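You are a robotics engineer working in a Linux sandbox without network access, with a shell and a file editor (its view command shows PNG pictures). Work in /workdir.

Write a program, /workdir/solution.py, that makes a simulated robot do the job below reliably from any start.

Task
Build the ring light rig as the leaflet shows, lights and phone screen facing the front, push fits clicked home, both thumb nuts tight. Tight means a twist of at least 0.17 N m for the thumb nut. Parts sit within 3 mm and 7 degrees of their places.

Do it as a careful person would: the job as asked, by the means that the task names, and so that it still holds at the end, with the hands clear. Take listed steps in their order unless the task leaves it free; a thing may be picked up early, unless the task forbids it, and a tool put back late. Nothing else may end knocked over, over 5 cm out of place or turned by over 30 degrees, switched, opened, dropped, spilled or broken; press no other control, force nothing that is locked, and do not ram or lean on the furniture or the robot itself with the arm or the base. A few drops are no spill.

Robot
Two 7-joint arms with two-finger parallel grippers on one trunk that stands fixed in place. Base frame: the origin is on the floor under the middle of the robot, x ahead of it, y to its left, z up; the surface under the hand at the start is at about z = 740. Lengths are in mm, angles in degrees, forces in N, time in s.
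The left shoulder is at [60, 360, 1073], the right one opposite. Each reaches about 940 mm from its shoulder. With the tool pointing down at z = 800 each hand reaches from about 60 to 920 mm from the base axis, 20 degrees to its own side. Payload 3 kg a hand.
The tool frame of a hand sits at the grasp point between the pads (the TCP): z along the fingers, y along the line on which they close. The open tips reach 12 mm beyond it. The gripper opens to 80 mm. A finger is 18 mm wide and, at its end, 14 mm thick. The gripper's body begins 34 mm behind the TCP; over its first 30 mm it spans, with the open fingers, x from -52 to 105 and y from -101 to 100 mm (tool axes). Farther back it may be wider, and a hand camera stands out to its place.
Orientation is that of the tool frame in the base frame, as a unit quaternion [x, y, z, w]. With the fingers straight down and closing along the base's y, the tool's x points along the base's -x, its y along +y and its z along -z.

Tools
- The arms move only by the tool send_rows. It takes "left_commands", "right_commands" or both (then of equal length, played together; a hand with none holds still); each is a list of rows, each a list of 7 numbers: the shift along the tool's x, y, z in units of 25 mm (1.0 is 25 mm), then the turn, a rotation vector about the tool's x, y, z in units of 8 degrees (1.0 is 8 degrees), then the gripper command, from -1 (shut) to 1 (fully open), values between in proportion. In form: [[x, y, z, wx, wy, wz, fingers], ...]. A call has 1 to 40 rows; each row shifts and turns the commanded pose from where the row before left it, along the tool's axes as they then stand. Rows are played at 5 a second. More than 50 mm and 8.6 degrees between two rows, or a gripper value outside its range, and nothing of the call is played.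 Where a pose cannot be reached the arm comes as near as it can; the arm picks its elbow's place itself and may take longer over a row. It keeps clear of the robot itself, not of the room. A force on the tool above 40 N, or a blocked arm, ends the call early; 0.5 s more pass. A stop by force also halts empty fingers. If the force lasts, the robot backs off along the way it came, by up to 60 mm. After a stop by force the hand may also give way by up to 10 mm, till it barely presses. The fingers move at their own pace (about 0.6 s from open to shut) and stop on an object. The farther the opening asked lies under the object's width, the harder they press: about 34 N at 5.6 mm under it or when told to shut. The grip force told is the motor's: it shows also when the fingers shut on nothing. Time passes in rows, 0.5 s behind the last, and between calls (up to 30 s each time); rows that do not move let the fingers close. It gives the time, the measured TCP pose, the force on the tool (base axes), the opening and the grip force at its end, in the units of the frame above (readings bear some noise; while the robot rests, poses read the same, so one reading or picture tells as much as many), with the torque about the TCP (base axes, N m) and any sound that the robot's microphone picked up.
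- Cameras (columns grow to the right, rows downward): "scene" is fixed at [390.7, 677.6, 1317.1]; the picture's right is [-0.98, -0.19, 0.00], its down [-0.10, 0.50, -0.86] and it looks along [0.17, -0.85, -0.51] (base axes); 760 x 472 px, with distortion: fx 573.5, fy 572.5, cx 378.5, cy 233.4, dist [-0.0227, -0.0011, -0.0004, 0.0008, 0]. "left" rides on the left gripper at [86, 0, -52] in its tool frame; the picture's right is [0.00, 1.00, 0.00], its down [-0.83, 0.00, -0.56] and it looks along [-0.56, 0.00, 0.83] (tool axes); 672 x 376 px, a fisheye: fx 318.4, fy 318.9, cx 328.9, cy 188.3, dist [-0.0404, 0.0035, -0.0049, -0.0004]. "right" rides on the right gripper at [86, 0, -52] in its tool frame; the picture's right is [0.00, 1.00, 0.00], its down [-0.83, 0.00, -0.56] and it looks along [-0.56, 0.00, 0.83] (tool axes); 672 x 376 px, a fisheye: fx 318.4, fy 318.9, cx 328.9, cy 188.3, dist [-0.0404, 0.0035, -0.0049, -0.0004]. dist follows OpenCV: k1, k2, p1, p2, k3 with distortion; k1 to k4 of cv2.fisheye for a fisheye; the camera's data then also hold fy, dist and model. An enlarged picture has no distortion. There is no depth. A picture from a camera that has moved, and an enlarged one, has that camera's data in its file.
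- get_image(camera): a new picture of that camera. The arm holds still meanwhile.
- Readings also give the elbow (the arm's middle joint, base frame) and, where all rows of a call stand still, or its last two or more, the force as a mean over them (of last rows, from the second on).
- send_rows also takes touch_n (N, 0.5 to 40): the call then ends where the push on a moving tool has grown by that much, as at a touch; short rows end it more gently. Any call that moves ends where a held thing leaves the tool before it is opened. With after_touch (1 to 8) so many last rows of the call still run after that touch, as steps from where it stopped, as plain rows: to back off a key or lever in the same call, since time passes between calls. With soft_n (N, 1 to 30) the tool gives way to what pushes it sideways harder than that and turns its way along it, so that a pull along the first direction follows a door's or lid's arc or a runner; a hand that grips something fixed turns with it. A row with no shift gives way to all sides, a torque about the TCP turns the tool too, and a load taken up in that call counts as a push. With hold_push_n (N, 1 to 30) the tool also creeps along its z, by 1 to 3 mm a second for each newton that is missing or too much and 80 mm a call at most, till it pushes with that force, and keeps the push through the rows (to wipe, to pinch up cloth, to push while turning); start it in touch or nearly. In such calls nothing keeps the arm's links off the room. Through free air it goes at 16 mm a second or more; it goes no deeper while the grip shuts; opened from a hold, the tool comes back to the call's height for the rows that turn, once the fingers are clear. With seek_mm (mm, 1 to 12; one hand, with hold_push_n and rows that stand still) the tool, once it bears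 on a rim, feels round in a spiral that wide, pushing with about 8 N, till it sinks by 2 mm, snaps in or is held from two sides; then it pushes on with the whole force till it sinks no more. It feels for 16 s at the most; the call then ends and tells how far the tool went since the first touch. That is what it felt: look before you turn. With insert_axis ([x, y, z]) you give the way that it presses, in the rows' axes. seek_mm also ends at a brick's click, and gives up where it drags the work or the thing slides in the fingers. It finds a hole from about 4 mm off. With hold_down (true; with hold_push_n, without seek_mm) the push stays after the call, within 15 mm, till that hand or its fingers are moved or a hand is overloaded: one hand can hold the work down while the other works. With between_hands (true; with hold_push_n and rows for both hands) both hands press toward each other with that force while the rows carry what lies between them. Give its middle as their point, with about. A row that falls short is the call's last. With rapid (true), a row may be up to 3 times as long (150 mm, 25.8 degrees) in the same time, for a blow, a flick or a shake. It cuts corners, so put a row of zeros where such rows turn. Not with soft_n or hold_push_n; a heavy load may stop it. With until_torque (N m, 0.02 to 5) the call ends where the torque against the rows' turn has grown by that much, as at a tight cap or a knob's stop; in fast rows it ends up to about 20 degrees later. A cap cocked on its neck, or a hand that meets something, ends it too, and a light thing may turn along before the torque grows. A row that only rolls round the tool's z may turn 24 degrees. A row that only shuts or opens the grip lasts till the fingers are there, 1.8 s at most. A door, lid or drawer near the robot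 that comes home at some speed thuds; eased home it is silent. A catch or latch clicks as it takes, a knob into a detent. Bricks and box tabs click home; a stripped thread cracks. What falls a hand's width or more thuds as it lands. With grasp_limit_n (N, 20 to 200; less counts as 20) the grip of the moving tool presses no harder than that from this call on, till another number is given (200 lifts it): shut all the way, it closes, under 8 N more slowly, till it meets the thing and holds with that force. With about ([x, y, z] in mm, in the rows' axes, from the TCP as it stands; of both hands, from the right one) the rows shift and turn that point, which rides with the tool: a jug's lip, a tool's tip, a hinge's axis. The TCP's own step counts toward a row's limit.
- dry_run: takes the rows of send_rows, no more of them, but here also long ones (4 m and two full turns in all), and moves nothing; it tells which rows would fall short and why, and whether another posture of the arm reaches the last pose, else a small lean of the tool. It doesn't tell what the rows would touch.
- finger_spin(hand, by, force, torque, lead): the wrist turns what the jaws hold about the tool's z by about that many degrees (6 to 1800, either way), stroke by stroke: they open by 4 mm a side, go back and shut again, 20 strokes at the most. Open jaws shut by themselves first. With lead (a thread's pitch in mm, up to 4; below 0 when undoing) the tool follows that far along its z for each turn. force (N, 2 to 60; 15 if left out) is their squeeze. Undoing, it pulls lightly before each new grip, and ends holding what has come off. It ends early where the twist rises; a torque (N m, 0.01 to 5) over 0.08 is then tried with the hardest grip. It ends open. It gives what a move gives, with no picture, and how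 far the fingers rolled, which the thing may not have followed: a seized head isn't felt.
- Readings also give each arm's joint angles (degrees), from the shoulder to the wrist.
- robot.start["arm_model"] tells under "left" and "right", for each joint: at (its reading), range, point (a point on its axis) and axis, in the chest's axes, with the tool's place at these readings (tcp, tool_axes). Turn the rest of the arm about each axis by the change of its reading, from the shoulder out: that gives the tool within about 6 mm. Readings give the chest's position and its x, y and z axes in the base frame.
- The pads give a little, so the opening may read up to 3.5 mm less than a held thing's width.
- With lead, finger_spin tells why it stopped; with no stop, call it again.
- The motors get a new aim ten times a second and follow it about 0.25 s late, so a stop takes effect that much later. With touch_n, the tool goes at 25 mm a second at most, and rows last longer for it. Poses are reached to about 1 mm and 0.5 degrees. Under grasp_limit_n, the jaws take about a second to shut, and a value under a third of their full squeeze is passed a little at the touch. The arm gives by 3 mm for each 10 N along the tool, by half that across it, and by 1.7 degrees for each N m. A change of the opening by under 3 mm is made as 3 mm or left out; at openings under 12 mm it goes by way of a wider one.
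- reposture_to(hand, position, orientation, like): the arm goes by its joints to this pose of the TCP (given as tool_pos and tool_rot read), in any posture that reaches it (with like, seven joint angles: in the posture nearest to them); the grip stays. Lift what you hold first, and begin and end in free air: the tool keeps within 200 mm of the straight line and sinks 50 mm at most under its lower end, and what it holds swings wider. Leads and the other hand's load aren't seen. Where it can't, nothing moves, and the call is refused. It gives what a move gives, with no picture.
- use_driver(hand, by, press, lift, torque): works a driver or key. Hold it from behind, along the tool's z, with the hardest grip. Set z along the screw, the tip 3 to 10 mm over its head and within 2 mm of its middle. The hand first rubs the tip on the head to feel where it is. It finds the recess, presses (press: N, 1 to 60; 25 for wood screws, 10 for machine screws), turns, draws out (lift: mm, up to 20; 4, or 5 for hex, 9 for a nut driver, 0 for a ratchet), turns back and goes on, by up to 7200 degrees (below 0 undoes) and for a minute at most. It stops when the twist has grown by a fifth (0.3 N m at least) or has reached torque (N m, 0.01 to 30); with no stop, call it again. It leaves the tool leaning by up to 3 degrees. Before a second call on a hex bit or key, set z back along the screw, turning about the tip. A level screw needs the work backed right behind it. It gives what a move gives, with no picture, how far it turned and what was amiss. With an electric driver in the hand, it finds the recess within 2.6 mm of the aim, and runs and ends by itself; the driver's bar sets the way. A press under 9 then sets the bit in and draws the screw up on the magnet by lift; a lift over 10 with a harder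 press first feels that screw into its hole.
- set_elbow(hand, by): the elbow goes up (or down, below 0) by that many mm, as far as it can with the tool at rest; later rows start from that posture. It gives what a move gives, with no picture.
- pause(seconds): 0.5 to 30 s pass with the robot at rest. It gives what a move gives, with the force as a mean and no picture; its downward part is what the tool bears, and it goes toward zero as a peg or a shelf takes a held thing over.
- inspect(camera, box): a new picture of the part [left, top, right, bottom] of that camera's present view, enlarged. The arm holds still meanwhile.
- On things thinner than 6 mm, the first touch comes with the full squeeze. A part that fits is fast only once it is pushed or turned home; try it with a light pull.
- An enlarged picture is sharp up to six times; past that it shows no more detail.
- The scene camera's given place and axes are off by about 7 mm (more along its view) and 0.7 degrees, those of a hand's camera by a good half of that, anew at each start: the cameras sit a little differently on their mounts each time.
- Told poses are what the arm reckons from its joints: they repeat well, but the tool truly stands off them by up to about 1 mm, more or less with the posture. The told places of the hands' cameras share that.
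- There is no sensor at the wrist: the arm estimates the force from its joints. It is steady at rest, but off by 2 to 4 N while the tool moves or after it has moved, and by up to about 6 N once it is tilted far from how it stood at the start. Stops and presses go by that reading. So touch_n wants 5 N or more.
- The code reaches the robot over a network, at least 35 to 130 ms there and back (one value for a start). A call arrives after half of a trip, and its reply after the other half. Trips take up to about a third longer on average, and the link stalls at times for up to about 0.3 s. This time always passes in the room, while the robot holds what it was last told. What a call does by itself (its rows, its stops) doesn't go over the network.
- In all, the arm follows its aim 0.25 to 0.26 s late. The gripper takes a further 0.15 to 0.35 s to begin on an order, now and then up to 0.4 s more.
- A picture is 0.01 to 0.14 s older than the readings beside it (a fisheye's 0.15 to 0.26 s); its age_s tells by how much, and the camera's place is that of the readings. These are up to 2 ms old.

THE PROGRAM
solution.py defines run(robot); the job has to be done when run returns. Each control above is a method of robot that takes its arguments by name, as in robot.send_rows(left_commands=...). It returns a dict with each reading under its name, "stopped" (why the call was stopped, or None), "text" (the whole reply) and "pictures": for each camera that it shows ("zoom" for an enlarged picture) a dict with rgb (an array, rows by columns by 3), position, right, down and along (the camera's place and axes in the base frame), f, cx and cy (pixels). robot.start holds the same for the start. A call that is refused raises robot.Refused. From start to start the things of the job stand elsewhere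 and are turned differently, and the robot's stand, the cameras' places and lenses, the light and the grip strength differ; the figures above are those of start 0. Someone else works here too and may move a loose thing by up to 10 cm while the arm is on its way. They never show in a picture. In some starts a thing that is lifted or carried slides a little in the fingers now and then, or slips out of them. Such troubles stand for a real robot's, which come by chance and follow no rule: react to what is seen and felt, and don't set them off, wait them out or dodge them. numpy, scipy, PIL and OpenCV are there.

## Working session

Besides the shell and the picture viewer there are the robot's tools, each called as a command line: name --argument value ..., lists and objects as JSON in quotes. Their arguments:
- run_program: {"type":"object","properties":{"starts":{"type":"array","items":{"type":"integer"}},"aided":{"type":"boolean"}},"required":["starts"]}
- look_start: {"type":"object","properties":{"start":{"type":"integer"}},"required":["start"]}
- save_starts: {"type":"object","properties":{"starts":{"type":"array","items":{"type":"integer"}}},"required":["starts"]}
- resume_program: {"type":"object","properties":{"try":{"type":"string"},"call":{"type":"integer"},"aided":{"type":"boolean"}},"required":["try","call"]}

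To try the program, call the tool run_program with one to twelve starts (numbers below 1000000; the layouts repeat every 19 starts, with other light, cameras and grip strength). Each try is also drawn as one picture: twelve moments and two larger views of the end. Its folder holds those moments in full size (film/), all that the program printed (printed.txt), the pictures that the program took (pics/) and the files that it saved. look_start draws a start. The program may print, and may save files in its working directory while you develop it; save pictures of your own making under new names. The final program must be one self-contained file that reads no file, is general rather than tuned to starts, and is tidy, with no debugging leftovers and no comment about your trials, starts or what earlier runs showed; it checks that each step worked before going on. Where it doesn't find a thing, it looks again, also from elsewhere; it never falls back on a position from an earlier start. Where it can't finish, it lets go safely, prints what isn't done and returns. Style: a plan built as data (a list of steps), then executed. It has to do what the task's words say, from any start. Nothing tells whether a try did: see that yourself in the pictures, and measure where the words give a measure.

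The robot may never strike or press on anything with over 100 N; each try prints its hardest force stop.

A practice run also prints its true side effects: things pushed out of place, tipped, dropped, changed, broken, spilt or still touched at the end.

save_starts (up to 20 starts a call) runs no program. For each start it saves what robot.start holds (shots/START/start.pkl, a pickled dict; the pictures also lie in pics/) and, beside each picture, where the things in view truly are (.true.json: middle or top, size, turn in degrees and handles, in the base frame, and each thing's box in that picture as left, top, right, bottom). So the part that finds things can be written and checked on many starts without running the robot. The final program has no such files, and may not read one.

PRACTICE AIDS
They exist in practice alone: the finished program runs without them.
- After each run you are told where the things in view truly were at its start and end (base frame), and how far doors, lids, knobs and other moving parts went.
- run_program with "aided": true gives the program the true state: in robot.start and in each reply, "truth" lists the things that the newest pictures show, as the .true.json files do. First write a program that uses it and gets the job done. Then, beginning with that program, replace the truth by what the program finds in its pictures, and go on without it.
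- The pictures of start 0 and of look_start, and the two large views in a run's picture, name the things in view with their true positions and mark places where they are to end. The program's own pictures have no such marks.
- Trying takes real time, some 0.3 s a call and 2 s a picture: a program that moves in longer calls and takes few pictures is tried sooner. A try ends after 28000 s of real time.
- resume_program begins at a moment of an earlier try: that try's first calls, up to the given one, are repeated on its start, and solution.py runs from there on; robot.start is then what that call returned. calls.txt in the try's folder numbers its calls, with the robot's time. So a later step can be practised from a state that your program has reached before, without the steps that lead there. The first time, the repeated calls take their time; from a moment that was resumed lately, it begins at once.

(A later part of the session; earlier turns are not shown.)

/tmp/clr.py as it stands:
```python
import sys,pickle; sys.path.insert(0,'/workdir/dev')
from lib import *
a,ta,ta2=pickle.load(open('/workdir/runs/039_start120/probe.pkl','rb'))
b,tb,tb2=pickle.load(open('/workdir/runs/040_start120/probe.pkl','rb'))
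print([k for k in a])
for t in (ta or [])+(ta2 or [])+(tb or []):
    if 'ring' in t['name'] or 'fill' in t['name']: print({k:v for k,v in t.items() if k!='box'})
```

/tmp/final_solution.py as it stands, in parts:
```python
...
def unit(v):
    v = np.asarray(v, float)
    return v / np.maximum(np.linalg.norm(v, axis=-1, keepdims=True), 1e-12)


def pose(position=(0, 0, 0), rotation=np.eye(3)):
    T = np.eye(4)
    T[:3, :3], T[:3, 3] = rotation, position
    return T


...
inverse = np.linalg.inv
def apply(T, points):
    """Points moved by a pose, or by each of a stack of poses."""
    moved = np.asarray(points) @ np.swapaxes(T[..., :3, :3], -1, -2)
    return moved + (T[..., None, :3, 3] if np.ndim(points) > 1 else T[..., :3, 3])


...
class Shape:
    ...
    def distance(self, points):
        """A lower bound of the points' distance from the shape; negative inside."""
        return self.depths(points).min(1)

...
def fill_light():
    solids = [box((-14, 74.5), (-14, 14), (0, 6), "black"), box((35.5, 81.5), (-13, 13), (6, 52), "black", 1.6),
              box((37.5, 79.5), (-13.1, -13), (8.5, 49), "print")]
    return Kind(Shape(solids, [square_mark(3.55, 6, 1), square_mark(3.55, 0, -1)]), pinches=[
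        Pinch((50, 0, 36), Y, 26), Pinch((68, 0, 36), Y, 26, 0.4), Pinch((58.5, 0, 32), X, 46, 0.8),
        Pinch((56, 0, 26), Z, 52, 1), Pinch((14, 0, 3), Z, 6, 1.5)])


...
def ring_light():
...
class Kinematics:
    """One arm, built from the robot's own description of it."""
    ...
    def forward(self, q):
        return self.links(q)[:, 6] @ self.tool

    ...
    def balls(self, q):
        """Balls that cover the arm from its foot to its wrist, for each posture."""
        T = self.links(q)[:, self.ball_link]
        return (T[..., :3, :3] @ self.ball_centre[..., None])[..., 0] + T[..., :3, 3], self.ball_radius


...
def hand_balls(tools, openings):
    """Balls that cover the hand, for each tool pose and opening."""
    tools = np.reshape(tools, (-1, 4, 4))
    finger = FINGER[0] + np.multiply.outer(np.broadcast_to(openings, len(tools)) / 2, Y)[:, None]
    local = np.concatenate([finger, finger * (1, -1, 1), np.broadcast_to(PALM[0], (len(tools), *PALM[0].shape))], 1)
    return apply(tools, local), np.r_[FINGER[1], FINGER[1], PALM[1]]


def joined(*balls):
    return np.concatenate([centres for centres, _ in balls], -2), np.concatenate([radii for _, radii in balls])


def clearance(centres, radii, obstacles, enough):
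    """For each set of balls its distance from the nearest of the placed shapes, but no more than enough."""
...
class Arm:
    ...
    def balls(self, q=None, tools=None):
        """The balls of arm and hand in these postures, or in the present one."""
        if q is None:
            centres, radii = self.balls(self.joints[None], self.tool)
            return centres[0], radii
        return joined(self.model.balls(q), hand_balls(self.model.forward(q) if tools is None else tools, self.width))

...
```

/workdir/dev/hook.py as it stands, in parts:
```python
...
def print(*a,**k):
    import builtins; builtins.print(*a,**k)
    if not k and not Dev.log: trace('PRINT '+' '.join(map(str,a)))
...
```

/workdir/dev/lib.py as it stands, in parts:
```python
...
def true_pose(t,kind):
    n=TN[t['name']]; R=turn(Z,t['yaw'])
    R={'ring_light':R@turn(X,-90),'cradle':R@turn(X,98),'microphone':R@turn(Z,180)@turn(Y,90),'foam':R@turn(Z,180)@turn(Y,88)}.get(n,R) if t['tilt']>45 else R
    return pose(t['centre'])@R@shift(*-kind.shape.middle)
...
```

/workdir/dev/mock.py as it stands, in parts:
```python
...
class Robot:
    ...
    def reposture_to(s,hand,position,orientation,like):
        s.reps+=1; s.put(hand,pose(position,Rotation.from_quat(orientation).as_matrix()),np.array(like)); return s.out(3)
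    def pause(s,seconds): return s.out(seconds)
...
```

```bash
cd /workdir && cat >> /tmp/clr.py <<'E'
K=Kinematics(a,'right')
qa,qb=np.array(a['right_joint angles']),np.array(b['right_joint angles'])
tool=lambda s: pose(s['right_tool_pos'],Rotation.from_quat(s['right_tool_rot']).as_matrix())
ring,fl=ring_light(),fill_light()
tr=[t for t in ta if 'ring' in t['name']][0]; tf=[t for t in ta if 'fill' in t['name']][0]
Tr=true_pose(tr,ring); Tf=true_pose(tf,fl)
print('ring stem foot',Tr[:3,3],'ring middle',apply(Tr,np.array([0,0,105.7])),'fill',Tf[:3,3])
g=inverse(Tr)@tool(a)
print('end predicted centre',apply(tool(b)@inverse(g),ring.shape.middle))
def show(tools,label):
    print(label)
    for k,T in enumerate(tools):
        P=apply(T@inverse(g),ring.hull.skin)
        d=clearance(P[None],np.zeros(len(P)),[(fl.hull,Tf)],80)[0]
        h=hand_balls(T,25.6); dh=clearance(*h,[(fl.hull,Tf)],80)[0]
        print(k,T[:3,3].round(),'lowest',P[np.argmin(P[:,2])].round(),'gap ring %.0f hand %.0f'%(d,dh))
show(K.forward(np.linspace(qa,qb,21)),'joint')
E
python3 /tmp/clr.py | tail -26
```

```text
{'name': 'fill light', 'centre': [455.0, -225.0, 888.0], 'size': [95.0, 28.0, 52.0], 'yaw': -146.0, 'tilt': 0, 'foot_top_z': [862.0, 914.0]}
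{'name': 'ring light', 'centre': [453.0, -174.0, 1008.0], 'size': [157.0, 24.0, 184.0], 'yaw': -124.0, 'tilt': 54, 'foot_top_z': [901.0, 1115.0]}
ring stem foot [ 475.5 -499.   942. ] ring middle [ 581.2 -499.   942. ] fill [ 537.88 -232.77  862.  ]
end predicted centre [ 453.54 -171.95 1006.67]
joint
0 [ 648. -501.  945.] lowest [ 476. -494.  930.] gap ring 80 hand 80
1 [ 645. -476.  947.] lowest [ 630. -416.  931.] gap ring 80 hand 80
2 [ 641. -453.  949.] lowest [ 626. -393.  932.] gap ring 79 hand 80
3 [ 636. -430.  952.] lowest [ 621. -371.  933.] gap ring 59 hand 80
4 [ 630. -409.  955.] lowest [ 616. -351.  934.] gap ring 42 hand 80
5 [ 624. -389.  958.] lowest [ 600. -324.  934.] gap ring 32 hand 80
6 [ 617. -370.  962.] lowest [ 568. -296.  935.] gap ring 25 hand 80
7 [ 610. -351.  966.] lowest [ 562. -279.  935.] gap ring 24 hand 80
8 [ 603. -334.  970.] lowest [ 556. -263.  935.] gap ring 23 hand 80
9 [ 595. -318.  974.] lowest [ 541. -246.  935.] gap ring 25 hand 74
10 [ 588. -303.  980.] lowest [ 535. -232.  935.] gap ring 26 hand 67
11 [ 581. -288.  985.] lowest [ 502. -218.  935.] gap ring 31 hand 63
12 [ 573. -274.  991.] lowest [ 497. -206.  934.] gap ring 33 hand 63
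13 [ 566. -260.  997.] lowest [ 493. -195.  934.] gap ring 39 hand 67
14 [ 559. -247. 1004.] lowest [ 481. -185.  933.] gap ring 46 hand 72
15 [ 552. -235. 1011.] lowest [ 478. -176.  934.] gap ring 54 hand 78
16 [ 545. -222. 1019.] lowest [ 476. -167.  935.] gap ring 62 hand 80
17 [ 538. -210. 1028.] lowest [ 475. -158.  936.] gap ring 69 hand 80
18 [ 531. -197. 1036.] lowest [ 451. -157.  938.] gap ring 79 hand 80
19 [ 524. -185. 1046.] lowest [ 452. -149.  940.] gap ring 80 hand 80
20 [ 517. -173. 1056.] lowest [ 391. -170.  940.] gap ring 80 hand 80
```

```bash
cd /workdir && cat > solution.py <<'E'
def run(robot):
    def base(label):
        r = robot.get_image(camera="scene")
        print(label, r["clock"], r["right_tool_pos"], [(t["centre"], t["yaw"]) for t in r.get("truth", []) if "base" in t["name"]])
    base("start")
    qa = [-16.9, 18.1, 3.7, 114.0, -1.9, 48.0, -102.2]
    qb = [18.7, -0.2, 21.6, 128.3, -55.3, 78.6, -6.7]
    robot.reposture_to(hand="right", position=[647.8, -500.5, 1064.2], orientation=[0.708, -0.706, 0.0, 0.003], like=qa)
    base("raised")
    robot.reposture_to(hand="right", position=[516.7, -173.3, 1175.5], orientation=[-0.522, 0.712, -0.463, -0.075], like=qb)
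    base("over")
    robot.reposture_to(hand="right", position=[516.7, -173.3, 1055.5], orientation=[-0.522, 0.712, -0.463, -0.075], like=qb)
    base("down")
    robot.pause(seconds=3)
    base("later")
E
```

```text
(no output)
```

resume_program --try "035_start120" --call 550 --aided true

```text
start 120: the program crashed; ended at 1222 s after 1 calls; force stops 0; side effects: rl ring is still touched; picture: runs/041_start120/film.png
truly, at the start (base frame, mm): weighted base middle [511.0, -158.0, 761.0], turned 79.0 degrees; cross bar middle [690.0, 64.0, 756.0], turned 89.0 degrees; microphone holder middle [463.0, 141.0, 756.0], turned 7.0 degrees; fill light middle [363.0, 167.0, 766.0], turned -99.0 degrees; pink phone middle [592.0, -354.0, 823.0], turned -95.0 degrees; square column middle [492.0, -310.0, 802.0], turned -69.0 degrees; thumb nut middle [346.0, -192.0, 748.0], turned 120.0 degrees; thumb nut middle [346.0, -266.0, 748.0], turned 35.0 degrees; microphone middle [361.0, -59.0, 751.0], turned -145.0 degrees; foam windshield middle [556.0, 23.0, 758.0], turned 168.0 degrees; ring light middle [567.0, -500.0, 752.0], turned -90.0 degrees; phone cradle middle [396.0, -432.0, 753.0], turned 122.0 degrees; phone rest middle [592.0, -354.0, 755.0], turned -95.0 degrees
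truly, at the end (base frame, mm): weighted base middle [564.0, -166.0, 761.0], turned -120.0 degrees; cross bar middle [552.0, -159.0, 866.0], turned -120.0 degrees; microphone holder middle [623.0, -86.0, 878.0], turned -120.0 degrees; fill light middle [521.0, -262.0, 888.0], turned -120.0 degrees; pink phone middle [592.0, -354.0, 823.0], turned -95.0 degrees; square column middle [573.0, -171.0, 822.0], turned -30.0 degrees; thumb nut middle [538.0, -232.0, 876.0], turned 111.0 degrees; thumb nut middle [608.0, -111.0, 876.0], turned 41.0 degrees; microphone middle [636.0, -64.0, 904.0], turned -59.0 degrees; foam windshield middle [636.0, -64.0, 936.0], turned -61.0 degrees; ring light middle [568.0, -499.0, 942.0], turned -90.0 degrees; phone cradle middle [396.0, -432.0, 753.0], turned 122.0 degrees; phone rest middle [592.0, -354.0, 755.0], turned -95.0 degrees; leaflet middle [896.0, -152.0, 873.0], turned -90.0 degrees
Traceback (most recent call last):
  File "solution.py", line 5, in run
    base("start")
    ~~~~^^^^^^^^^
  File "solution.py", line 4, in base
    print(label, r["clock"], r["right_tool_pos"], [(t["centre"], t["yaw"]) for t in r.get("truth", []) if "base" in t["name"]])
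                 ~^^^^^^^^^
KeyError: 'clock'
```

```bash
cd /workdir && cp /tmp/final_solution.py solution.py && md5sum solution.py
```

```text
c8eccc69ad253c8ecd0b148077df849e  solution.py
```

```bash
cd /workdir && cat > solution.py <<'E'
def run(robot):
    def base(label):
        r = robot.get_image(camera="scene")
        print(label, [(t["centre"], t["yaw"]) for t in r.get("truth", []) if "base" in t["name"]])
    base("start")
    qa = [-16.9, 18.1, 3.7, 114.0, -1.9, 48.0, -102.2]
    qb = [18.7, -0.2, 21.6, 128.3, -55.3, 78.6, -6.7]
    robot.reposture_to(hand="right", position=[647.8, -500.5, 1064.2], orientation=[0.708, -0.706, 0.0, 0.003], like=qa)
    base("raised")
    robot.reposture_to(hand="right", position=[516.7, -173.3, 1175.5], orientation=[-0.522, 0.712, -0.463, -0.075], like=qb)
    base("over")
    robot.reposture_to(hand="right", position=[516.7, -173.3, 1055.5], orientation=[-0.522, 0.712, -0.463, -0.075], like=qb)
    base("down")
    robot.pause(seconds=3)
    base("later")
E
```

```text
(no output)
```

resume_program --try "035_start120" --call 550 --aided true

```text
start 120: the program ran to its end; ended at 1231 s after 9 calls; force stops 0; side effects: rl ring is still touched; picture: runs/042_start120/film.png
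truly, at the start (base frame, mm): weighted base middle [511.0, -158.0, 761.0], turned 79.0 degrees; cross bar middle [690.0, 64.0, 756.0], turned 89.0 degrees; microphone holder middle [463.0, 141.0, 756.0], turned 7.0 degrees; fill light middle [363.0, 167.0, 766.0], turned -99.0 degrees; pink phone middle [592.0, -354.0, 823.0], turned -95.0 degrees; square column middle [492.0, -310.0, 802.0], turned -69.0 degrees; thumb nut middle [346.0, -192.0, 748.0], turned 120.0 degrees; thumb nut middle [346.0, -266.0, 748.0], turned 35.0 degrees; microphone middle [361.0, -59.0, 751.0], turned -145.0 degrees; foam windshield middle [556.0, 23.0, 758.0], turned 168.0 degrees; ring light middle [567.0, -500.0, 752.0], turned -90.0 degrees; phone cradle middle [396.0, -432.0, 753.0], turned 122.0 degrees; phone rest middle [592.0, -354.0, 755.0], turned -95.0 degrees
truly, at the end (base frame, mm): weighted base middle [564.0, -166.0, 761.0], turned -120.0 degrees; cross bar middle [552.0, -159.0, 866.0], turned -120.0 degrees; microphone holder middle [623.0, -86.0, 878.0], turned -120.0 degrees; fill light middle [521.0, -262.0, 888.0], turned -120.0 degrees; pink phone middle [592.0, -354.0, 823.0], turned -95.0 degrees; square column middle [573.0, -171.0, 822.0], turned -30.0 degrees; thumb nut middle [538.0, -232.0, 876.0], turned 111.0 degrees; thumb nut middle [608.0, -111.0, 876.0], turned 41.0 degrees; microphone middle [636.0, -64.0, 904.0], turned -59.0 degrees; foam windshield middle [636.0, -64.0, 936.0], turned -61.0 degrees; ring light middle [453.0, -173.0, 1007.0], turned -123.0 degrees; phone cradle middle [396.0, -432.0, 753.0], turned 122.0 degrees; phone rest middle [592.0, -354.0, 755.0], turned -95.0 degrees; leaflet middle [896.0, -152.0, 873.0],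 turned -90.0 degrees
start [([564.0, -166.0, 761.0], -120.0)]
raised [([564.0, -166.0, 761.0], -120.0)]
over [([564.0, -166.0, 761.0], -120.0)]
down [([564.0, -166.0, 761.0], -120.0)]
later [([564.0, -166.0, 761.0], -120.0)]
```

```bash
cd /workdir && cp /tmp/final_solution.py solution.py && md5sum solution.py
```

```text
c8eccc69ad253c8ecd0b148077df849e  solution.py
```

```bash
cd /workdir && cat >> /tmp/clr.py <<'E'
print('=====')
A,B=tool(a),tool(b)
from scipy.spatial.transform import Slerp
sl=Slerp([0,1],Rotation.from_matrix([A[:3,:3],B[:3,:3]]))
show([pose(A[:3,3]+(B[:3,3]-A[:3,3])*s,sl(s).as_matrix()) for s in np.linspace(0,1,11)],'cartesian')
for name,lagw in (('wrist early',0.08),('wrist late',-0.08)):
    s=np.linspace(0,1,11)[:,None]; sh=np.clip(s+np.array([0,0,0,0,1,1,1])*lagw*np.sin(np.pi*s),0,1)
    show(K.forward(qa+sh*(qb-qa)),name)
E
python3 /tmp/clr.py | sed -n '/=====/,$p'
```

```text
=====
cartesian
0 [ 648. -500.  944.] lowest [ 491. -499.  930.] gap ring 80 hand 80
1 [ 635. -468.  955.] lowest [ 520. -406.  930.] gap ring 80 hand 80
2 [ 622. -435.  966.] lowest [ 510. -372.  929.] gap ring 57 hand 80
3 [ 608. -402.  978.] lowest [ 502. -340.  929.] gap ring 29 hand 80
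4 [ 595. -370.  989.] lowest [ 493. -309.  929.] gap ring 16 hand 80
5 [ 582. -337. 1000.] lowest [ 486. -278.  930.] gap ring 17 hand 80
6 [ 569. -304. 1011.] lowest [ 478. -249.  931.] gap ring 24 hand 80
7 [ 556. -271. 1022.] lowest [ 411. -256.  933.] gap ring 38 hand 80
8 [ 543. -239. 1033.] lowest [ 404. -226.  935.] gap ring 55 hand 80
9 [ 530. -206. 1044.] lowest [ 397. -198.  937.] gap ring 76 hand 80
10 [ 517. -173. 1056.] lowest [ 390. -170.  940.] gap ring 80 hand 80
wrist early
0 [ 648. -501.  945.] lowest [ 476. -494.  930.] gap ring 80 hand 80
1 [ 638. -455.  949.] lowest [ 625. -395.  930.] gap ring 79 hand 80
2 [ 625. -415.  954.] lowest [ 604. -349.  930.] gap ring 41 hand 80
3 [ 612. -379.  962.] lowest [ 568. -304.  930.] gap ring 21 hand 80
4 [ 599. -347.  971.] lowest [ 550. -272.  929.] gap ring 17 hand 80
5 [ 586. -317.  983.] lowest [ 514. -242.  929.] gap ring 18 hand 72
6 [ 573. -287.  996.] lowest [ 498. -219.  929.] gap ring 26 hand 68
7 [ 561. -259. 1009.] lowest [ 492. -196.  930.] gap ring 39 hand 76
8 [ 547. -230. 1024.] lowest [ 486. -175.  934.] gap ring 56 hand 80
9 [ 533. -201. 1040.] lowest [ 457. -161.  938.] gap ring 76 hand 80
10 [ 517. -173. 1056.] lowest [ 391. -170.  940.] gap ring 80 hand 80
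wrist late
0 [ 648. -501.  945.] lowest [ 476. -494.  930.] gap ring 80 hand 80
1 [ 644. -450.  950.] lowest [ 628. -391.  934.] gap ring 80 hand 80
2 [ 635. -403.  956.] lowest [ 618. -345.  937.] gap ring 44 hand 80
3 [ 623. -360.  962.] lowest [ 595. -297.  939.] gap ring 30 hand 80
4 [ 608. -322.  969.] lowest [ 554. -252.  940.] gap ring 29 hand 80
5 [ 591. -289.  978.] lowest [ 531. -220.  940.] gap ring 33 hand 63
6 [ 574. -260.  987.] lowest [ 517. -195.  940.] gap ring 41 hand 60
7 [ 557. -236. 1000.] lowest [ 479. -174.  938.] gap ring 53 hand 72
8 [ 542. -214. 1015.] lowest [ 467. -159.  936.] gap ring 66 hand 80
9 [ 529. -194. 1034.] lowest [ 445. -154.  939.] gap ring 80 hand 80
10 [ 517. -173. 1056.] lowest [ 391. -170.  940.] gap ring 80 hand 80
```

```bash
cd /workdir && cat > /tmp/probe_t.py <<'E'
UP = @UP@
def run(robot):
    def base(label):
        r = robot.get_image(camera="scene")
        print(label, [(t["centre"], t["yaw"]) for t in r.get("truth", []) if "base" in t["name"]])
    qa = [-16.9, 18.1, 3.7, 114.0, -1.9, 48.0, -102.2]
    qb = [18.7, -0.2, 21.6, 128.3, -55.3, 78.6, -6.7]
    if UP:
        robot.reposture_to(hand="right", position=[647.8, -500.5, 944.2 + UP], orientation=[0.708, -0.706, 0.0, 0.003], like=qa)
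    r = robot.reposture_to(hand="right", position=[516.7, -173.3, 1055.5 + UP], orientation=[-0.522, 0.712, -0.463, -0.075], like=qb)
    print(r["clock"], r["stopped"], r.get("heard"), r["text"][:200].replace("\n", " | "))
    base("after")
E
sed 's/@UP@/0/' /tmp/probe_t.py > solution.py
```

```text
(no output)
```

resume_program --try "035_start120" --call 550 --aided true

```text
start 120: the program ran to its end; ended at 1226 s after 2 calls; force stops 0; side effects: rl ring is still touched; picture: runs/043_start120/film.png
truly, at the start (base frame, mm): weighted base middle [511.0, -158.0, 761.0], turned 79.0 degrees; cross bar middle [690.0, 64.0, 756.0], turned 89.0 degrees; microphone holder middle [463.0, 141.0, 756.0], turned 7.0 degrees; fill light middle [363.0, 167.0, 766.0], turned -99.0 degrees; pink phone middle [592.0, -354.0, 823.0], turned -95.0 degrees; square column middle [492.0, -310.0, 802.0], turned -69.0 degrees; thumb nut middle [346.0, -192.0, 748.0], turned 120.0 degrees; thumb nut middle [346.0, -266.0, 748.0], turned 35.0 degrees; microphone middle [361.0, -59.0, 751.0], turned -145.0 degrees; foam windshield middle [556.0, 23.0, 758.0], turned 168.0 degrees; ring light middle [567.0, -500.0, 752.0], turned -90.0 degrees; phone cradle middle [396.0, -432.0, 753.0], turned 122.0 degrees; phone rest middle [592.0, -354.0, 755.0], turned -95.0 degrees
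truly, at the end (base frame, mm): weighted base middle [534.0, -160.0, 761.0], turned -146.0 degrees; cross bar middle [525.0, -149.0, 866.0], turned -144.0 degrees; microphone holder middle [620.0, -110.0, 878.0], turned -144.0 degrees; fill light middle [455.0, -230.0, 888.0], turned -144.0 degrees; pink phone middle [592.0, -354.0, 823.0], turned -95.0 degrees; square column middle [540.0, -168.0, 822.0], turned -56.0 degrees; thumb nut middle [483.0, -209.0, 876.0], turned 87.0 degrees; thumb nut middle [596.0, -127.0, 876.0], turned 17.0 degrees; microphone middle [640.0, -96.0, 904.0], turned -83.0 degrees; foam windshield middle [640.0, -96.0, 936.0], turned -85.0 degrees; ring light middle [453.0, -173.0, 1008.0], turned -124.0 degrees; phone cradle middle [396.0, -432.0, 753.0], turned 122.0 degrees; phone rest middle [592.0, -354.0, 755.0], turned -95.0 degrees; leaflet middle [896.0, -152.0, 873.0], turned -90.0 degrees
1225.6 None None clock: 1225.6 | left_tool_pos: [379.5, 468.1, 1120.0] | left_tool_rot: [0.0, 1.0, -0.001, 0.0] | left_ft_force: [1.1, 2.0, -1.6] | left_moment: [-0.1, 0.08, 0.14] | left_grip_width: 59.8 | left_finger_force: 0.1 | 
after [([534.0, -160.0, 761.0], -146.0)]
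```

```bash
cd /workdir && sed 's/@UP@/10/' /tmp/probe_t.py > solution.py
```

```text
(no output)
```

resume_program --try "035_start120" --call 550 --aided true

```text
start 120: the program ran to its end; ended at 1226 s after 3 calls; force stops 0; side effects: rl ring is still touched; picture: runs/044_start120/film.png
truly, at the start (base frame, mm): weighted base middle [511.0, -158.0, 761.0], turned 79.0 degrees; cross bar middle [690.0, 64.0, 756.0], turned 89.0 degrees; microphone holder middle [463.0, 141.0, 756.0], turned 7.0 degrees; fill light middle [363.0, 167.0, 766.0], turned -99.0 degrees; pink phone middle [592.0, -354.0, 823.0], turned -95.0 degrees; square column middle [492.0, -310.0, 802.0], turned -69.0 degrees; thumb nut middle [346.0, -192.0, 748.0], turned 120.0 degrees; thumb nut middle [346.0, -266.0, 748.0], turned 35.0 degrees; microphone middle [361.0, -59.0, 751.0], turned -145.0 degrees; foam windshield middle [556.0, 23.0, 758.0], turned 168.0 degrees; ring light middle [567.0, -500.0, 752.0], turned -90.0 degrees; phone cradle middle [396.0, -432.0, 753.0], turned 122.0 degrees; phone rest middle [592.0, -354.0, 755.0], turned -95.0 degrees
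truly, at the end (base frame, mm): weighted base middle [564.0, -166.0, 761.0], turned -120.0 degrees; cross bar middle [552.0, -159.0, 866.0], turned -120.0 degrees; microphone holder middle [623.0, -86.0, 878.0], turned -120.0 degrees; fill light middle [521.0, -262.0, 888.0], turned -120.0 degrees; pink phone middle [592.0, -354.0, 823.0], turned -95.0 degrees; square column middle [573.0, -171.0, 822.0], turned -30.0 degrees; thumb nut middle [538.0, -232.0, 876.0], turned 111.0 degrees; thumb nut middle [608.0, -111.0, 876.0], turned 41.0 degrees; microphone middle [636.0, -64.0, 904.0], turned -59.0 degrees; foam windshield middle [636.0, -64.0, 936.0], turned -61.0 degrees; ring light middle [454.0, -172.0, 1018.0], turned -123.0 degrees; phone cradle middle [396.0, -432.0, 753.0], turned 122.0 degrees; phone rest middle [592.0, -354.0, 755.0], turned -95.0 degrees; leaflet middle [896.0, -152.0, 873.0], turned -90.0 degrees
1226.3 None None clock: 1226.3 | left_tool_pos: [379.8, 468.2, 1120.0] | left_tool_rot: [0.0, 1.0, -0.001, 0.0] | left_ft_force: [0.7, 0.0, -1.2] | left_moment: [0.09, -0.03, 0.06] | left_grip_width: 59.8 | left_finger_force: 0.2
after [([564.0, -166.0, 761.0], -120.0)]
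```

```bash
cd /workdir && cp /tmp/final_solution.py solution.py && md5sum solution.py
```

```text
c8eccc69ad253c8ecd0b148077df849e  solution.py
```

```bash
cd /workdir && ls runs/043_start120/film runs/044_start120/film runs/042_start120/film; tail -3 runs/043_start120/calls.txt; cat >> /tmp/clr.py <<'E'
print('#####')
def report(tools,label):
    gaps=[];pts=[]
    for T in tools:
        P=apply(T@inverse(g),ring.hull.skin)
        d=fl.hull.distance(apply(inverse(Tf),P)); k=np.argmin(d); gaps.append(d[k]); pts.append((P[k],k))
    gaps=np.array(gaps); i=np.argmin(gaps); j=min(i+1,len(tools)-1); k=pts[i][1]
    v=apply(tools[j]@inverse(g),ring.hull.skin[k])-apply(tools[j-1]@inverse(g),ring.hull.skin[k])
    low=min(apply(T@inverse(g),ring.hull.skin)[:,2].min() for T in tools)
    print(label,'min gap %.0f at %.2f'%(gaps[i],i/(len(tools)-1)),'pt',pts[i][0].round(),'dir',unit(v).round(2),'lowest %.0f'%low)
s=np.linspace(0,1,61)[:,None]; D=qb-qa
report(K.forward(qa+s*D),'even')
report(K.forward(qa+np.sign(D)*np.minimum(np.abs(D),s*np.abs(D).max())),'same speed')
for j in range(7):
    for lag in (-0.15,0.15):
        e=np.zeros(7); e[j]=lag
        report(K.forward(qa+np.clip(s+e*np.sin(np.pi*s),0,1)*D),f'joint {j+1} lead {lag}')
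for lag in (-0.2,-0.1,0.1,0.2):
    report([pose(A[:3,3]+(B[:3,3]-A[:3,3])*u,sl(np.clip(u+lag*np.sin(np.pi*u),0,1)).as_matrix()) for u in s[:,0]],f'cart rot lead {lag}')
    F=K.forward(qa+s*D); Fr=K.forward(qa+np.clip(s+lag*np.sin(np.pi*s),0,1)*D); F[:,:3,:3]=Fr[:,:3,:3]
    report(F,f'joint path, rot lead {lag}')
E
python3 /tmp/clr.py | sed -n '/#####/,$p'
```

```text
runs/042_start120/film:
00_1211s.png
01_1222s.png
02_1222s.png
03_1224s.png
04_1224s.png
05_1226s.png
06_1226s.png
07_1228s.png
08_1228s.png
09_1231s.png
10_1231s.png
11_1231s.png

runs/043_start120/film:
00_1211s.png
01_1211s.png
02_1211s.png
03_1226s.png
04_1226s.png
05_1226s.png
06_1226s.png
07_1226s.png
08_1226s.png
09_1226s.png
10_1226s.png
11_1226s.png

runs/044_start120/film:
00_1211s.png
01_1211s.png
02_1211s.png
03_1226s.png
04_1226s.png
05_1226s.png
06_1226s.png
07_1226s.png
08_1226s.png
09_1226s.png
10_1226s.png
11_1226s.png
550 1222.3 s reposture_to
551 1225.6 s reposture_to
552 1225.6 s get_image
#####
even min gap 23 at 0.42 pt [ 517. -254.  937.] dir [-0.38  0.92 -0.04] lowest 930
same speed min gap 31 at 0.10 pt [ 538. -273.  945.] dir [-0.68  0.73  0.06] lowest 930
joint 1 lead -0.15 min gap 20 at 0.58 pt [ 510. -250.  934.] dir [-0.29  0.96 -0.04] lowest 930
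joint 1 lead 0.15 min gap 23 at 0.28 pt [ 537. -266.  937.] dir [-0.36  0.93  0.  ] lowest 930
joint 2 lead -0.15 min gap 3 at 0.38 pt [ 523. -266.  917.] dir [-0.39  0.92 -0.08] lowest 912
joint 2 lead 0.15 min gap 42 at 0.28 pt [ 530. -301.  956.] dir [-0.29  0.95  0.1 ] lowest 930
joint 3 lead -0.15 min gap 21 at 0.50 pt [ 513. -252.  935.] dir [-0.35  0.94 -0.05] lowest 930
joint 3 lead 0.15 min gap 24 at 0.33 pt [ 533. -263.  938.] dir [-0.37  0.93 -0.01] lowest 930
joint 4 lead -0.15 min gap 35 at 0.35 pt [ 540. -275.  949.] dir [-0.29  0.96  0.03] lowest 930
joint 4 lead 0.15 min gap 10 at 0.40 pt [ 526. -264.  924.] dir [-0.44  0.9  -0.05] lowest 921
joint 5 lead -0.15 min gap 28 at 0.32 pt [ 542. -268.  942.] dir [-0.35  0.94  0.01] lowest 930
joint 5 lead 0.15 min gap 20 at 0.50 pt [ 514. -258.  934.] dir [-0.26  0.97  0.  ] lowest 930
joint 6 lead -0.15 min gap 24 at 0.35 pt [ 541. -270.  938.] dir [-0.29  0.96 -0.01] lowest 930
joint 6 lead 0.15 min gap 20 at 0.42 pt [ 537. -266.  933.] dir [-0.44  0.9   0.01] lowest 930
joint 7 lead -0.15 min gap 27 at 0.40 pt [ 538. -275.  941.] dir [-0.43  0.9   0.04] lowest 930
joint 7 lead 0.15 min gap 19 at 0.33 pt [ 535. -267.  933.] dir [-0.23  0.97 -0.09] lowest 925
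cart rot lead -0.2 min gap 34 at 0.32 pt [ 512. -323.  948.] dir [-0.3   0.95  0.1 ] lowest 930
joint path, rot lead -0.2 min gap 32 at 0.28 pt [ 524. -301.  946.] dir [-0.33  0.93  0.15] lowest 930
cart rot lead -0.1 min gap 25 at 0.33 pt [ 514. -318.  939.] dir [-0.28  0.96  0.05] lowest 930
joint path, rot lead -0.1 min gap 29 at 0.30 pt [ 531. -293.  943.] dir [-0.33  0.94  0.08] lowest 930
cart rot lead 0.1 min gap 5 at 0.43 pt [ 496. -301.  919.] dir [-0.23  0.97  0.02] lowest 919
joint path, rot lead 0.1 min gap 12 at 0.43 pt [ 510. -253.  926.] dir [-0.35  0.93 -0.15] lowest 921
cart rot lead 0.2 min gap -4 at 0.45 pt [ 501. -300.  910.] dir [-0.21  0.98  0.04] lowest 910
joint path, rot lead 0.2 min gap 0 at 0.42 pt [ 513. -263.  914.] dir [-0.28  0.93 -0.25] lowest 907
```

```bash
cd /workdir && cat >> /tmp/clr.py <<'E'
def stagefile(n,dz,name):
    qs=np.linspace(qa,qb,n+1); T=K.forward(qs); T[:,2,3]+=dz
    L=[(t[:3,3].round(1).tolist(),Rotation.from_matrix(t[:3,:3]).as_quat().round(4).tolist(),q.round(1).tolist()) for t,q in zip(T,qs)][(0 if dz else 1):]
    open(name,'w').write(f'''L = {L!r}
def run(robot):
    for p, o, q in L:
        r = robot.reposture_to(hand="right", position=p, orientation=o, like=q)
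        t = robot.get_image(camera="scene").get("truth", [])
        print(r["clock"], r["right_tool_pos"], r["right_ft_force"], r["stopped"], r.get("heard"), [(u["centre"], u["yaw"]) for u in t if "base" in u["name"] or "bar" in u["name"]], [u["foot_top_z"] for u in t if "ring" in u["name"]])
''')
stagefile(8,0,'/tmp/p8.py'); stagefile(1,-10,'/tmp/p1low.py'); stagefile(4,-14,'/tmp/p4low.py'); stagefile(2,0,'/tmp/p2.py')
E
python3 /tmp/clr.py >/dev/null; cp /tmp/p8.py solution.py
```

```text
(no output)
```

resume_program --try "035_start120" --call 550 --aided true

```text
start 120: the program ran to its end; ended at 1231 s after 16 calls; force stops 0; side effects: rl ring is still touched; picture: runs/045_start120/film.png
truly, at the start (base frame, mm): weighted base middle [511.0, -158.0, 761.0], turned 79.0 degrees; cross bar middle [690.0, 64.0, 756.0], turned 89.0 degrees; microphone holder middle [463.0, 141.0, 756.0], turned 7.0 degrees; fill light middle [363.0, 167.0, 766.0], turned -99.0 degrees; pink phone middle [592.0, -354.0, 823.0], turned -95.0 degrees; square column middle [492.0, -310.0, 802.0], turned -69.0 degrees; thumb nut middle [346.0, -192.0, 748.0], turned 120.0 degrees; thumb nut middle [346.0, -266.0, 748.0], turned 35.0 degrees; microphone middle [361.0, -59.0, 751.0], turned -145.0 degrees; foam windshield middle [556.0, 23.0, 758.0], turned 168.0 degrees; ring light middle [567.0, -500.0, 752.0], turned -90.0 degrees; phone cradle middle [396.0, -432.0, 753.0], turned 122.0 degrees; phone rest middle [592.0, -354.0, 755.0], turned -95.0 degrees
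truly, at the end (base frame, mm): weighted base middle [564.0, -166.0, 761.0], turned -120.0 degrees; cross bar middle [552.0, -159.0, 866.0], turned -120.0 degrees; microphone holder middle [623.0, -86.0, 878.0], turned -120.0 degrees; fill light middle [521.0, -262.0, 888.0], turned -120.0 degrees; pink phone middle [592.0, -354.0, 823.0], turned -95.0 degrees; square column middle [573.0, -171.0, 822.0], turned -30.0 degrees; thumb nut middle [538.0, -232.0, 876.0], turned 111.0 degrees; thumb nut middle [608.0, -111.0, 876.0], turned 41.0 degrees; microphone middle [636.0, -64.0, 904.0], turned -59.0 degrees; foam windshield middle [636.0, -64.0, 936.0], turned -61.0 degrees; ring light middle [453.0, -171.0, 1008.0], turned -123.0 degrees; phone cradle middle [396.0, -432.0, 753.0], turned 122.0 degrees; phone rest middle [592.0, -354.0, 755.0], turned -95.0 degrees; leaflet middle [896.0, -152.0, 873.0], turned -90.0 degrees
1223.3 [638.2, -441.4, 950.9] [-1.4, -0.6, 0.0] None None [([564.0, -166.0, 761.0], -120.0), ([552.0, -159.0, 866.0], -120.0)] [[929.0, 976.0]]
1224.4 [624.0, -389.0, 958.2] [-0.1, -1.8, -1.9] None None [([564.0, -166.0, 761.0], -120.0), ([552.0, -159.0, 866.0], -120.0)] [[928.0, 997.0]]
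1225.5 [606.9, -342.5, 967.7] [0.6, -0.1, 0.8] None None [([564.0, -166.0, 761.0], -120.0), ([552.0, -159.0, 866.0], -120.0)] [[929.0, 1013.0]]
1226.5 [588.0, -302.5, 979.8] [-0.5, -0.4, 0.0] None None [([564.0, -166.0, 761.0], -120.0), ([552.0, -159.0, 866.0], -120.0)] [[933.0, 1023.0]]
1227.6 [569.3, -267.6, 994.1] [-0.3, 0.1, -0.1] None None [([564.0, -166.0, 761.0], -120.0), ([552.0, -159.0, 866.0], -120.0)] [[925.0, 1044.0]]
1228.7 [552.1, -234.7, 1011.8] [-1.2, 0.6, -1.5] None None [([564.0, -166.0, 761.0], -120.0), ([552.0, -159.0, 866.0], -120.0)] [[913.0, 1068.0]]
1229.7 [534.2, -203.5, 1032.4] [-0.8, 0.6, 0.6] None None [([564.0, -166.0, 761.0], -120.0), ([552.0, -159.0, 866.0], -120.0)] [[904.0, 1092.0]]
1230.8 [516.2, -172.4, 1056.4] [0.0, -0.8, 0.7] None None [([564.0, -166.0, 761.0], -120.0), ([552.0, -159.0, 866.0], -120.0)] [[901.0, 1114.0]]
```

```bash
cd /workdir && cp /tmp/final_solution.py solution.py && md5sum solution.py
```

```text
c8eccc69ad253c8ecd0b148077df849e  solution.py
```

```bash
cd /workdir && cp /tmp/p1low.py solution.py
```

```text
(no output)
```

resume_program --try "035_start120" --call 550 --aided true

```text
start 120: the program ran to its end; ended at 1226 s after 4 calls; force stops 0; side effects: rl ring is still touched; picture: runs/046_start120/film.png
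truly, at the start (base frame, mm): weighted base middle [511.0, -158.0, 761.0], turned 79.0 degrees; cross bar middle [690.0, 64.0, 756.0], turned 89.0 degrees; microphone holder middle [463.0, 141.0, 756.0], turned 7.0 degrees; fill light middle [363.0, 167.0, 766.0], turned -99.0 degrees; pink phone middle [592.0, -354.0, 823.0], turned -95.0 degrees; square column middle [492.0, -310.0, 802.0], turned -69.0 degrees; thumb nut middle [346.0, -192.0, 748.0], turned 120.0 degrees; thumb nut middle [346.0, -266.0, 748.0], turned 35.0 degrees; microphone middle [361.0, -59.0, 751.0], turned -145.0 degrees; foam windshield middle [556.0, 23.0, 758.0], turned 168.0 degrees; ring light middle [567.0, -500.0, 752.0], turned -90.0 degrees; phone cradle middle [396.0, -432.0, 753.0], turned 122.0 degrees; phone rest middle [592.0, -354.0, 755.0], turned -95.0 degrees
truly, at the end (base frame, mm): weighted base middle [529.0, -156.0, 761.0], turned -153.0 degrees; cross bar middle [522.0, -143.0, 866.0], turned -152.0 degrees; microphone holder middle [621.0, -118.0, 878.0], turned -152.0 degrees; fill light middle [442.0, -214.0, 888.0], turned -152.0 degrees; pink phone middle [592.0, -354.0, 823.0], turned -95.0 degrees; square column middle [534.0, -164.0, 822.0], turned -63.0 degrees; thumb nut middle [472.0, -198.0, 876.0], turned 79.0 degrees; thumb nut middle [595.0, -131.0, 876.0], turned 9.0 degrees; microphone middle [643.0, -106.0, 904.0], turned -91.0 degrees; foam windshield middle [643.0, -106.0, 936.0], turned -93.0 degrees; ring light middle [453.0, -173.0, 999.0], turned -123.0 degrees; phone cradle middle [396.0, -432.0, 753.0], turned 122.0 degrees; phone rest middle [592.0, -354.0, 755.0], turned -95.0 degrees; leaflet middle [896.0, -152.0, 873.0],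 turned -90.0 degrees
1223.1 [648.2, -500.5, 934.7] [-1.8, 1.4, 0.3] None None [([564.0, -166.0, 761.0], -120.0), ([552.0, -159.0, 866.0], -120.0)] [[920.0, 944.0]]
1226.4 [516.5, -172.3, 1046.0] [-1.3, -0.2, 0.4] None None [([529.0, -156.0, 761.0], -153.0), ([522.0, -143.0, 866.0], -152.0)] [[892.0, 1105.0]]
```

```bash
cd /workdir && cp /tmp/p4low.py solution.py
```

```text
(no output)
```

resume_program --try "035_start120" --call 550 --aided true

```text
start 120: the program ran to its end; ended at 1229 s after 10 calls; force stops 0; side effects: rl ring is still touched; picture: runs/047_start120/film.png
truly, at the start (base frame, mm): weighted base middle [511.0, -158.0, 761.0], turned 79.0 degrees; cross bar middle [690.0, 64.0, 756.0], turned 89.0 degrees; microphone holder middle [463.0, 141.0, 756.0], turned 7.0 degrees; fill light middle [363.0, 167.0, 766.0], turned -99.0 degrees; pink phone middle [592.0, -354.0, 823.0], turned -95.0 degrees; square column middle [492.0, -310.0, 802.0], turned -69.0 degrees; thumb nut middle [346.0, -192.0, 748.0], turned 120.0 degrees; thumb nut middle [346.0, -266.0, 748.0], turned 35.0 degrees; microphone middle [361.0, -59.0, 751.0], turned -145.0 degrees; foam windshield middle [556.0, 23.0, 758.0], turned 168.0 degrees; ring light middle [567.0, -500.0, 752.0], turned -90.0 degrees; phone cradle middle [396.0, -432.0, 753.0], turned 122.0 degrees; phone rest middle [592.0, -354.0, 755.0], turned -95.0 degrees
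truly, at the end (base frame, mm): weighted base middle [564.0, -166.0, 761.0], turned -120.0 degrees; cross bar middle [552.0, -159.0, 866.0], turned -120.0 degrees; microphone holder middle [623.0, -86.0, 878.0], turned -120.0 degrees; fill light middle [521.0, -262.0, 888.0], turned -120.0 degrees; pink phone middle [592.0, -354.0, 823.0], turned -95.0 degrees; square column middle [573.0, -171.0, 822.0], turned -30.0 degrees; thumb nut middle [538.0, -232.0, 876.0], turned 111.0 degrees; thumb nut middle [608.0, -111.0, 876.0], turned 41.0 degrees; microphone middle [636.0, -64.0, 904.0], turned -59.0 degrees; foam windshield middle [636.0, -64.0, 936.0], turned -61.0 degrees; ring light middle [454.0, -172.0, 994.0], turned -123.0 degrees; phone cradle middle [396.0, -432.0, 753.0], turned 122.0 degrees; phone rest middle [592.0, -354.0, 755.0], turned -95.0 degrees; leaflet middle [896.0, -152.0, 873.0], turned -90.0 degrees
1223.1 [648.1, -500.4, 930.6] [-2.0, 0.9, 1.2] None None [([564.0, -166.0, 761.0], -120.0), ([552.0, -159.0, 866.0], -120.0)] [[916.0, 940.0]]
1224.5 [623.5, -387.7, 944.0] [-0.3, -1.3, -2.0] None None [([564.0, -166.0, 761.0], -120.0), ([552.0, -159.0, 866.0], -120.0)] [[914.0, 982.0]]
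1225.8 [587.9, -302.5, 965.6] [-1.2, -1.5, -0.2] None None [([564.0, -166.0, 761.0], -120.0), ([552.0, -159.0, 866.0], -120.0)] [[918.0, 1010.0]]
1227.2 [551.5, -234.5, 997.4] [-1.2, -0.8, -0.7] None None [([564.0, -166.0, 761.0], -120.0), ([552.0, -159.0, 866.0], -120.0)] [[899.0, 1054.0]]
1228.5 [516.9, -173.2, 1042.2] [-1.1, 0.2, -1.6] None None [([564.0, -166.0, 761.0], -120.0), ([552.0, -159.0, 866.0], -120.0)] [[887.0, 1100.0]]
```

```bash
cd /workdir && cp /tmp/final_solution.py solution.py && md5sum solution.py; stat -c '%y %n' runs/034_start44/printed.txt runs/035_start*/solution.py runs/035_start*/printed.txt | sort | cut -c12-19,36- | tr '\n' ';'
```

```text
c8eccc69ad253c8ecd0b148077df849e  solution.py
13:41:35 runs/034_start44/printed.txt;14:26:52 runs/035_start129/solution.py;14:26:52 runs/035_start114/solution.py;14:26:52 runs/035_start127/solution.py;14:26:52 runs/035_start128/solution.py;14:27:08 runs/035_start124/solution.py;14:27:08 runs/035_start116/solution.py;14:27:09 runs/035_start132/solution.py;14:27:09 runs/035_start123/solution.py;14:27:20 runs/035_start119/solution.py;14:27:20 runs/035_start130/solution.py;14:27:21 runs/035_start117/solution.py;14:27:21 runs/035_start120/solution.py;15:07:18 runs/035_start130/printed.txt;15:07:28 runs/035_start132/printed.txt;15:08:10 runs/035_start129/printed.txt;15:08:18 runs/035_start127/printed.txt;15:10:42 runs/035_start128/printed.txt;15:11:21 runs/035_start116/printed.txt;15:11:24 runs/035_start117/printed.txt;15:11:45 runs/035_start114/printed.txt;15:11:55 runs/035_start120/printed.txt;15:12:09 runs/035_start124/printed.txt;15:12:28 runs/035_start119/printed.txt;15:13:18 runs/035_start123/printed.txt;
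```

```bash
cd /workdir && cat >> /tmp/clr.py <<'E'
print('%%%%%')
from scipy.linalg import expm,logm
Lg=np.real(logm(inverse(A)@B))
report([A@expm(Lg*u) for u in s[:,0]],'screw')
print('rotation',np.degrees(np.linalg.norm(Rotation.from_matrix(A[:3,:3].T@B[:3,:3]).as_rotvec())))
for lead in (0,0.1,0.15,0.2,0.25,0.3):
    tools=[pose(A[:3,3]+(B[:3,3]-A[:3,3])*u,sl(min(1,u*(1+lead))).as_matrix()) for u in s[:,0]]
    report(tools,f'cart, rot faster by {lead}')
def length(a,b):
    T=K.forward(np.linspace(a,b,9)); r=joined(K.balls(np.linspace(a,b,9)),hand_balls(T,25.))[0]
    return np.linalg.norm(np.diff(r,axis=0),axis=2).max(1).sum()
print('ball travel',length(qa,qb),length(qa,qa+D/4),length(qa+D/4,qa+D/2))
E
python3 /tmp/clr.py | sed -n '/%%%%%/,$p'; sed -n 40,100p dev/mock.py; ls runs/*/state1.pkl 2>/dev/null | wc -l; grep -n "stages\|freedom\|leg_is_clear\|reposture(" src/*.py
```

```text
%%%%%
screw min gap 52 at 0.28 pt [ 502. -360.  963.] dir [-0.3   0.93  0.23] lowest 930
rotation 58.4163962476546
cart, rot faster by 0 min gap 15 at 0.42 pt [ 492. -304.  929.] dir [-0.25  0.97  0.02] lowest 929
cart, rot faster by 0.1 min gap 11 at 0.47 pt [ 491. -290.  925.] dir [-0.22  0.97  0.  ] lowest 925
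cart, rot faster by 0.15 min gap 8 at 0.48 pt [ 491. -285.  922.] dir [-0.21  0.98 -0.01] lowest 922
cart, rot faster by 0.2 min gap 6 at 0.48 pt [ 492. -286.  920.] dir [-0.2   0.98 -0.02] lowest 920
cart, rot faster by 0.25 min gap 4 at 0.48 pt [ 494. -287.  918.] dir [-0.19  0.98 -0.03] lowest 917
cart, rot faster by 0.3 min gap 1 at 0.50 pt [ 495. -284.  915.] dir [-0.17  0.98 -0.03] lowest 914
ball travel 582.389001982913 155.98638743987613 150.43286579614448
Arm.take=take
def wrap(name,before):
    f=G[name]
    def g(*a,**k): before(*a,**k); return f(*a,**k)
    G[name]=g
wrap('hand_over',lambda g,t:print('  [handover',g.load.name,end='] '))
wrap('put_aside',lambda g,t=None:print('  [put aside',g.load.name,end='] '))
wrap('lay_down',lambda a,p:(setattr(Robot,'floor',p[2,3]-0.5),print(f'<{a.load.name[:6]} to {p[0,3]:.0f},{p[1,3]:.0f}>',end=' ')))
wrap('line_up',lambda a,s:setattr(Robot,'floor',task_of(a.cell,s).goal[2,3]-0.5))
def height(cell,step):
    p=cell.things[step.part]; p.pose=cell.things[step.host].pose@shift(*step.seat); return 0,p.pose
Arm.look=lambda s,p=None:None
G.update(look_closer=lambda a,t:0,locate=lambda a,t:True,measure=lambda arm,host,*a:host.pose,height_on_host=height,trace_look=lambda *a:0,slides=lambda *a:[],
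  fit=lambda guesses,*a,**k:Fit([g.pose for g in guesses],np.ones(len(guesses)),None))
def quiet(t):
    if ' at [' in t and '-b' in sys.argv: print(t,end='; ')
    if t.startswith('route'): print(t[6],t.split()[2],end=' ')
if not VERB: G.update(trace_call=lambda *a:0,trace=quiet)
KINDS={n:kind_of(n) for n,_ in THINGS}
def cell_of(a):
    s=pickle.load(open(f'/workdir/states/{a}.pkl' if a.isdigit() else '/workdir/'+a,'rb'))
    if 'state' in s: s=dict(s['state'],step=int(os.environ.get('STEP',0)))
    st={**s['start'],**s['reading']}; st['pictures']={h:dict(p,rgb=np.zeros((376,672,3),np.uint8)) for h,p in s['start']['pictures'].items()}
    r=Robot(st); r.cell=cell=Cell(r,{n:Thing(n,k) for n,k in KINDS.items()}); G['restore'](cell,s); cell.first=s['start']; return cell,s['step']
if __name__=='__main__':
    for a in [a for a in sys.argv[1:] if a[0]!='-']:
        cell,k=cell_of(a); t0=time.time(); r=cell.robot; print('==',a,end=' ')
        todo=carry_out(cell,PLAN[k:])
        if todo: print('FAILED',[s.part for s in todo])
        print('| calls',r.n,'repostures',r.reps,'clock %.0f cpu %.0f'%(r.rd['clock'],time.time()-t0),'base',to_twist(cell.things['base'].pose)[[0,1,5]].round())
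59
src/50_cell.py:76:    def reposture(self, goal, q, halvings=3):
src/50_cell.py:85:            self.reposture(self.model.forward(middle)[0], middle, halvings - 1)
src/50_cell.py:86:            self.reposture(goal, q, halvings - 1)
src/50_cell.py:88:            self.reposture(goal, q, halvings)
src/60_planning.py:8:def freedom(arm, q):
src/60_planning.py:22:def leg_is_clear(arm, a, b, free_a, free_b):
src/60_planning.py:29:    return all(np.all(freedom(arm, q[k::4]) >= needed[k::4]) for k in range(min(4, len(q))))
src/60_planning.py:49:    free = freedom(arm, q)
src/60_planning.py:65:            if (a, b) not in clear and not leg_is_clear(arm, q[a], q[b], free[a], free[b]):
src/60_planning.py:74:def stages(arm, a, b):
src/60_planning.py:80:    return stages(arm, a, (a + b) / 2) + stages(arm, (a + b) / 2, b)
src/60_planning.py:91:            for via in [stage for a, b in zip(way, way[1:]) for stage in stages(arm, a, b)][:-1]:
src/60_planning.py:92:                arm.reposture(arm.model.forward(via)[0], via)
src/60_planning.py:93:            arm.reposture(goal, q)
```

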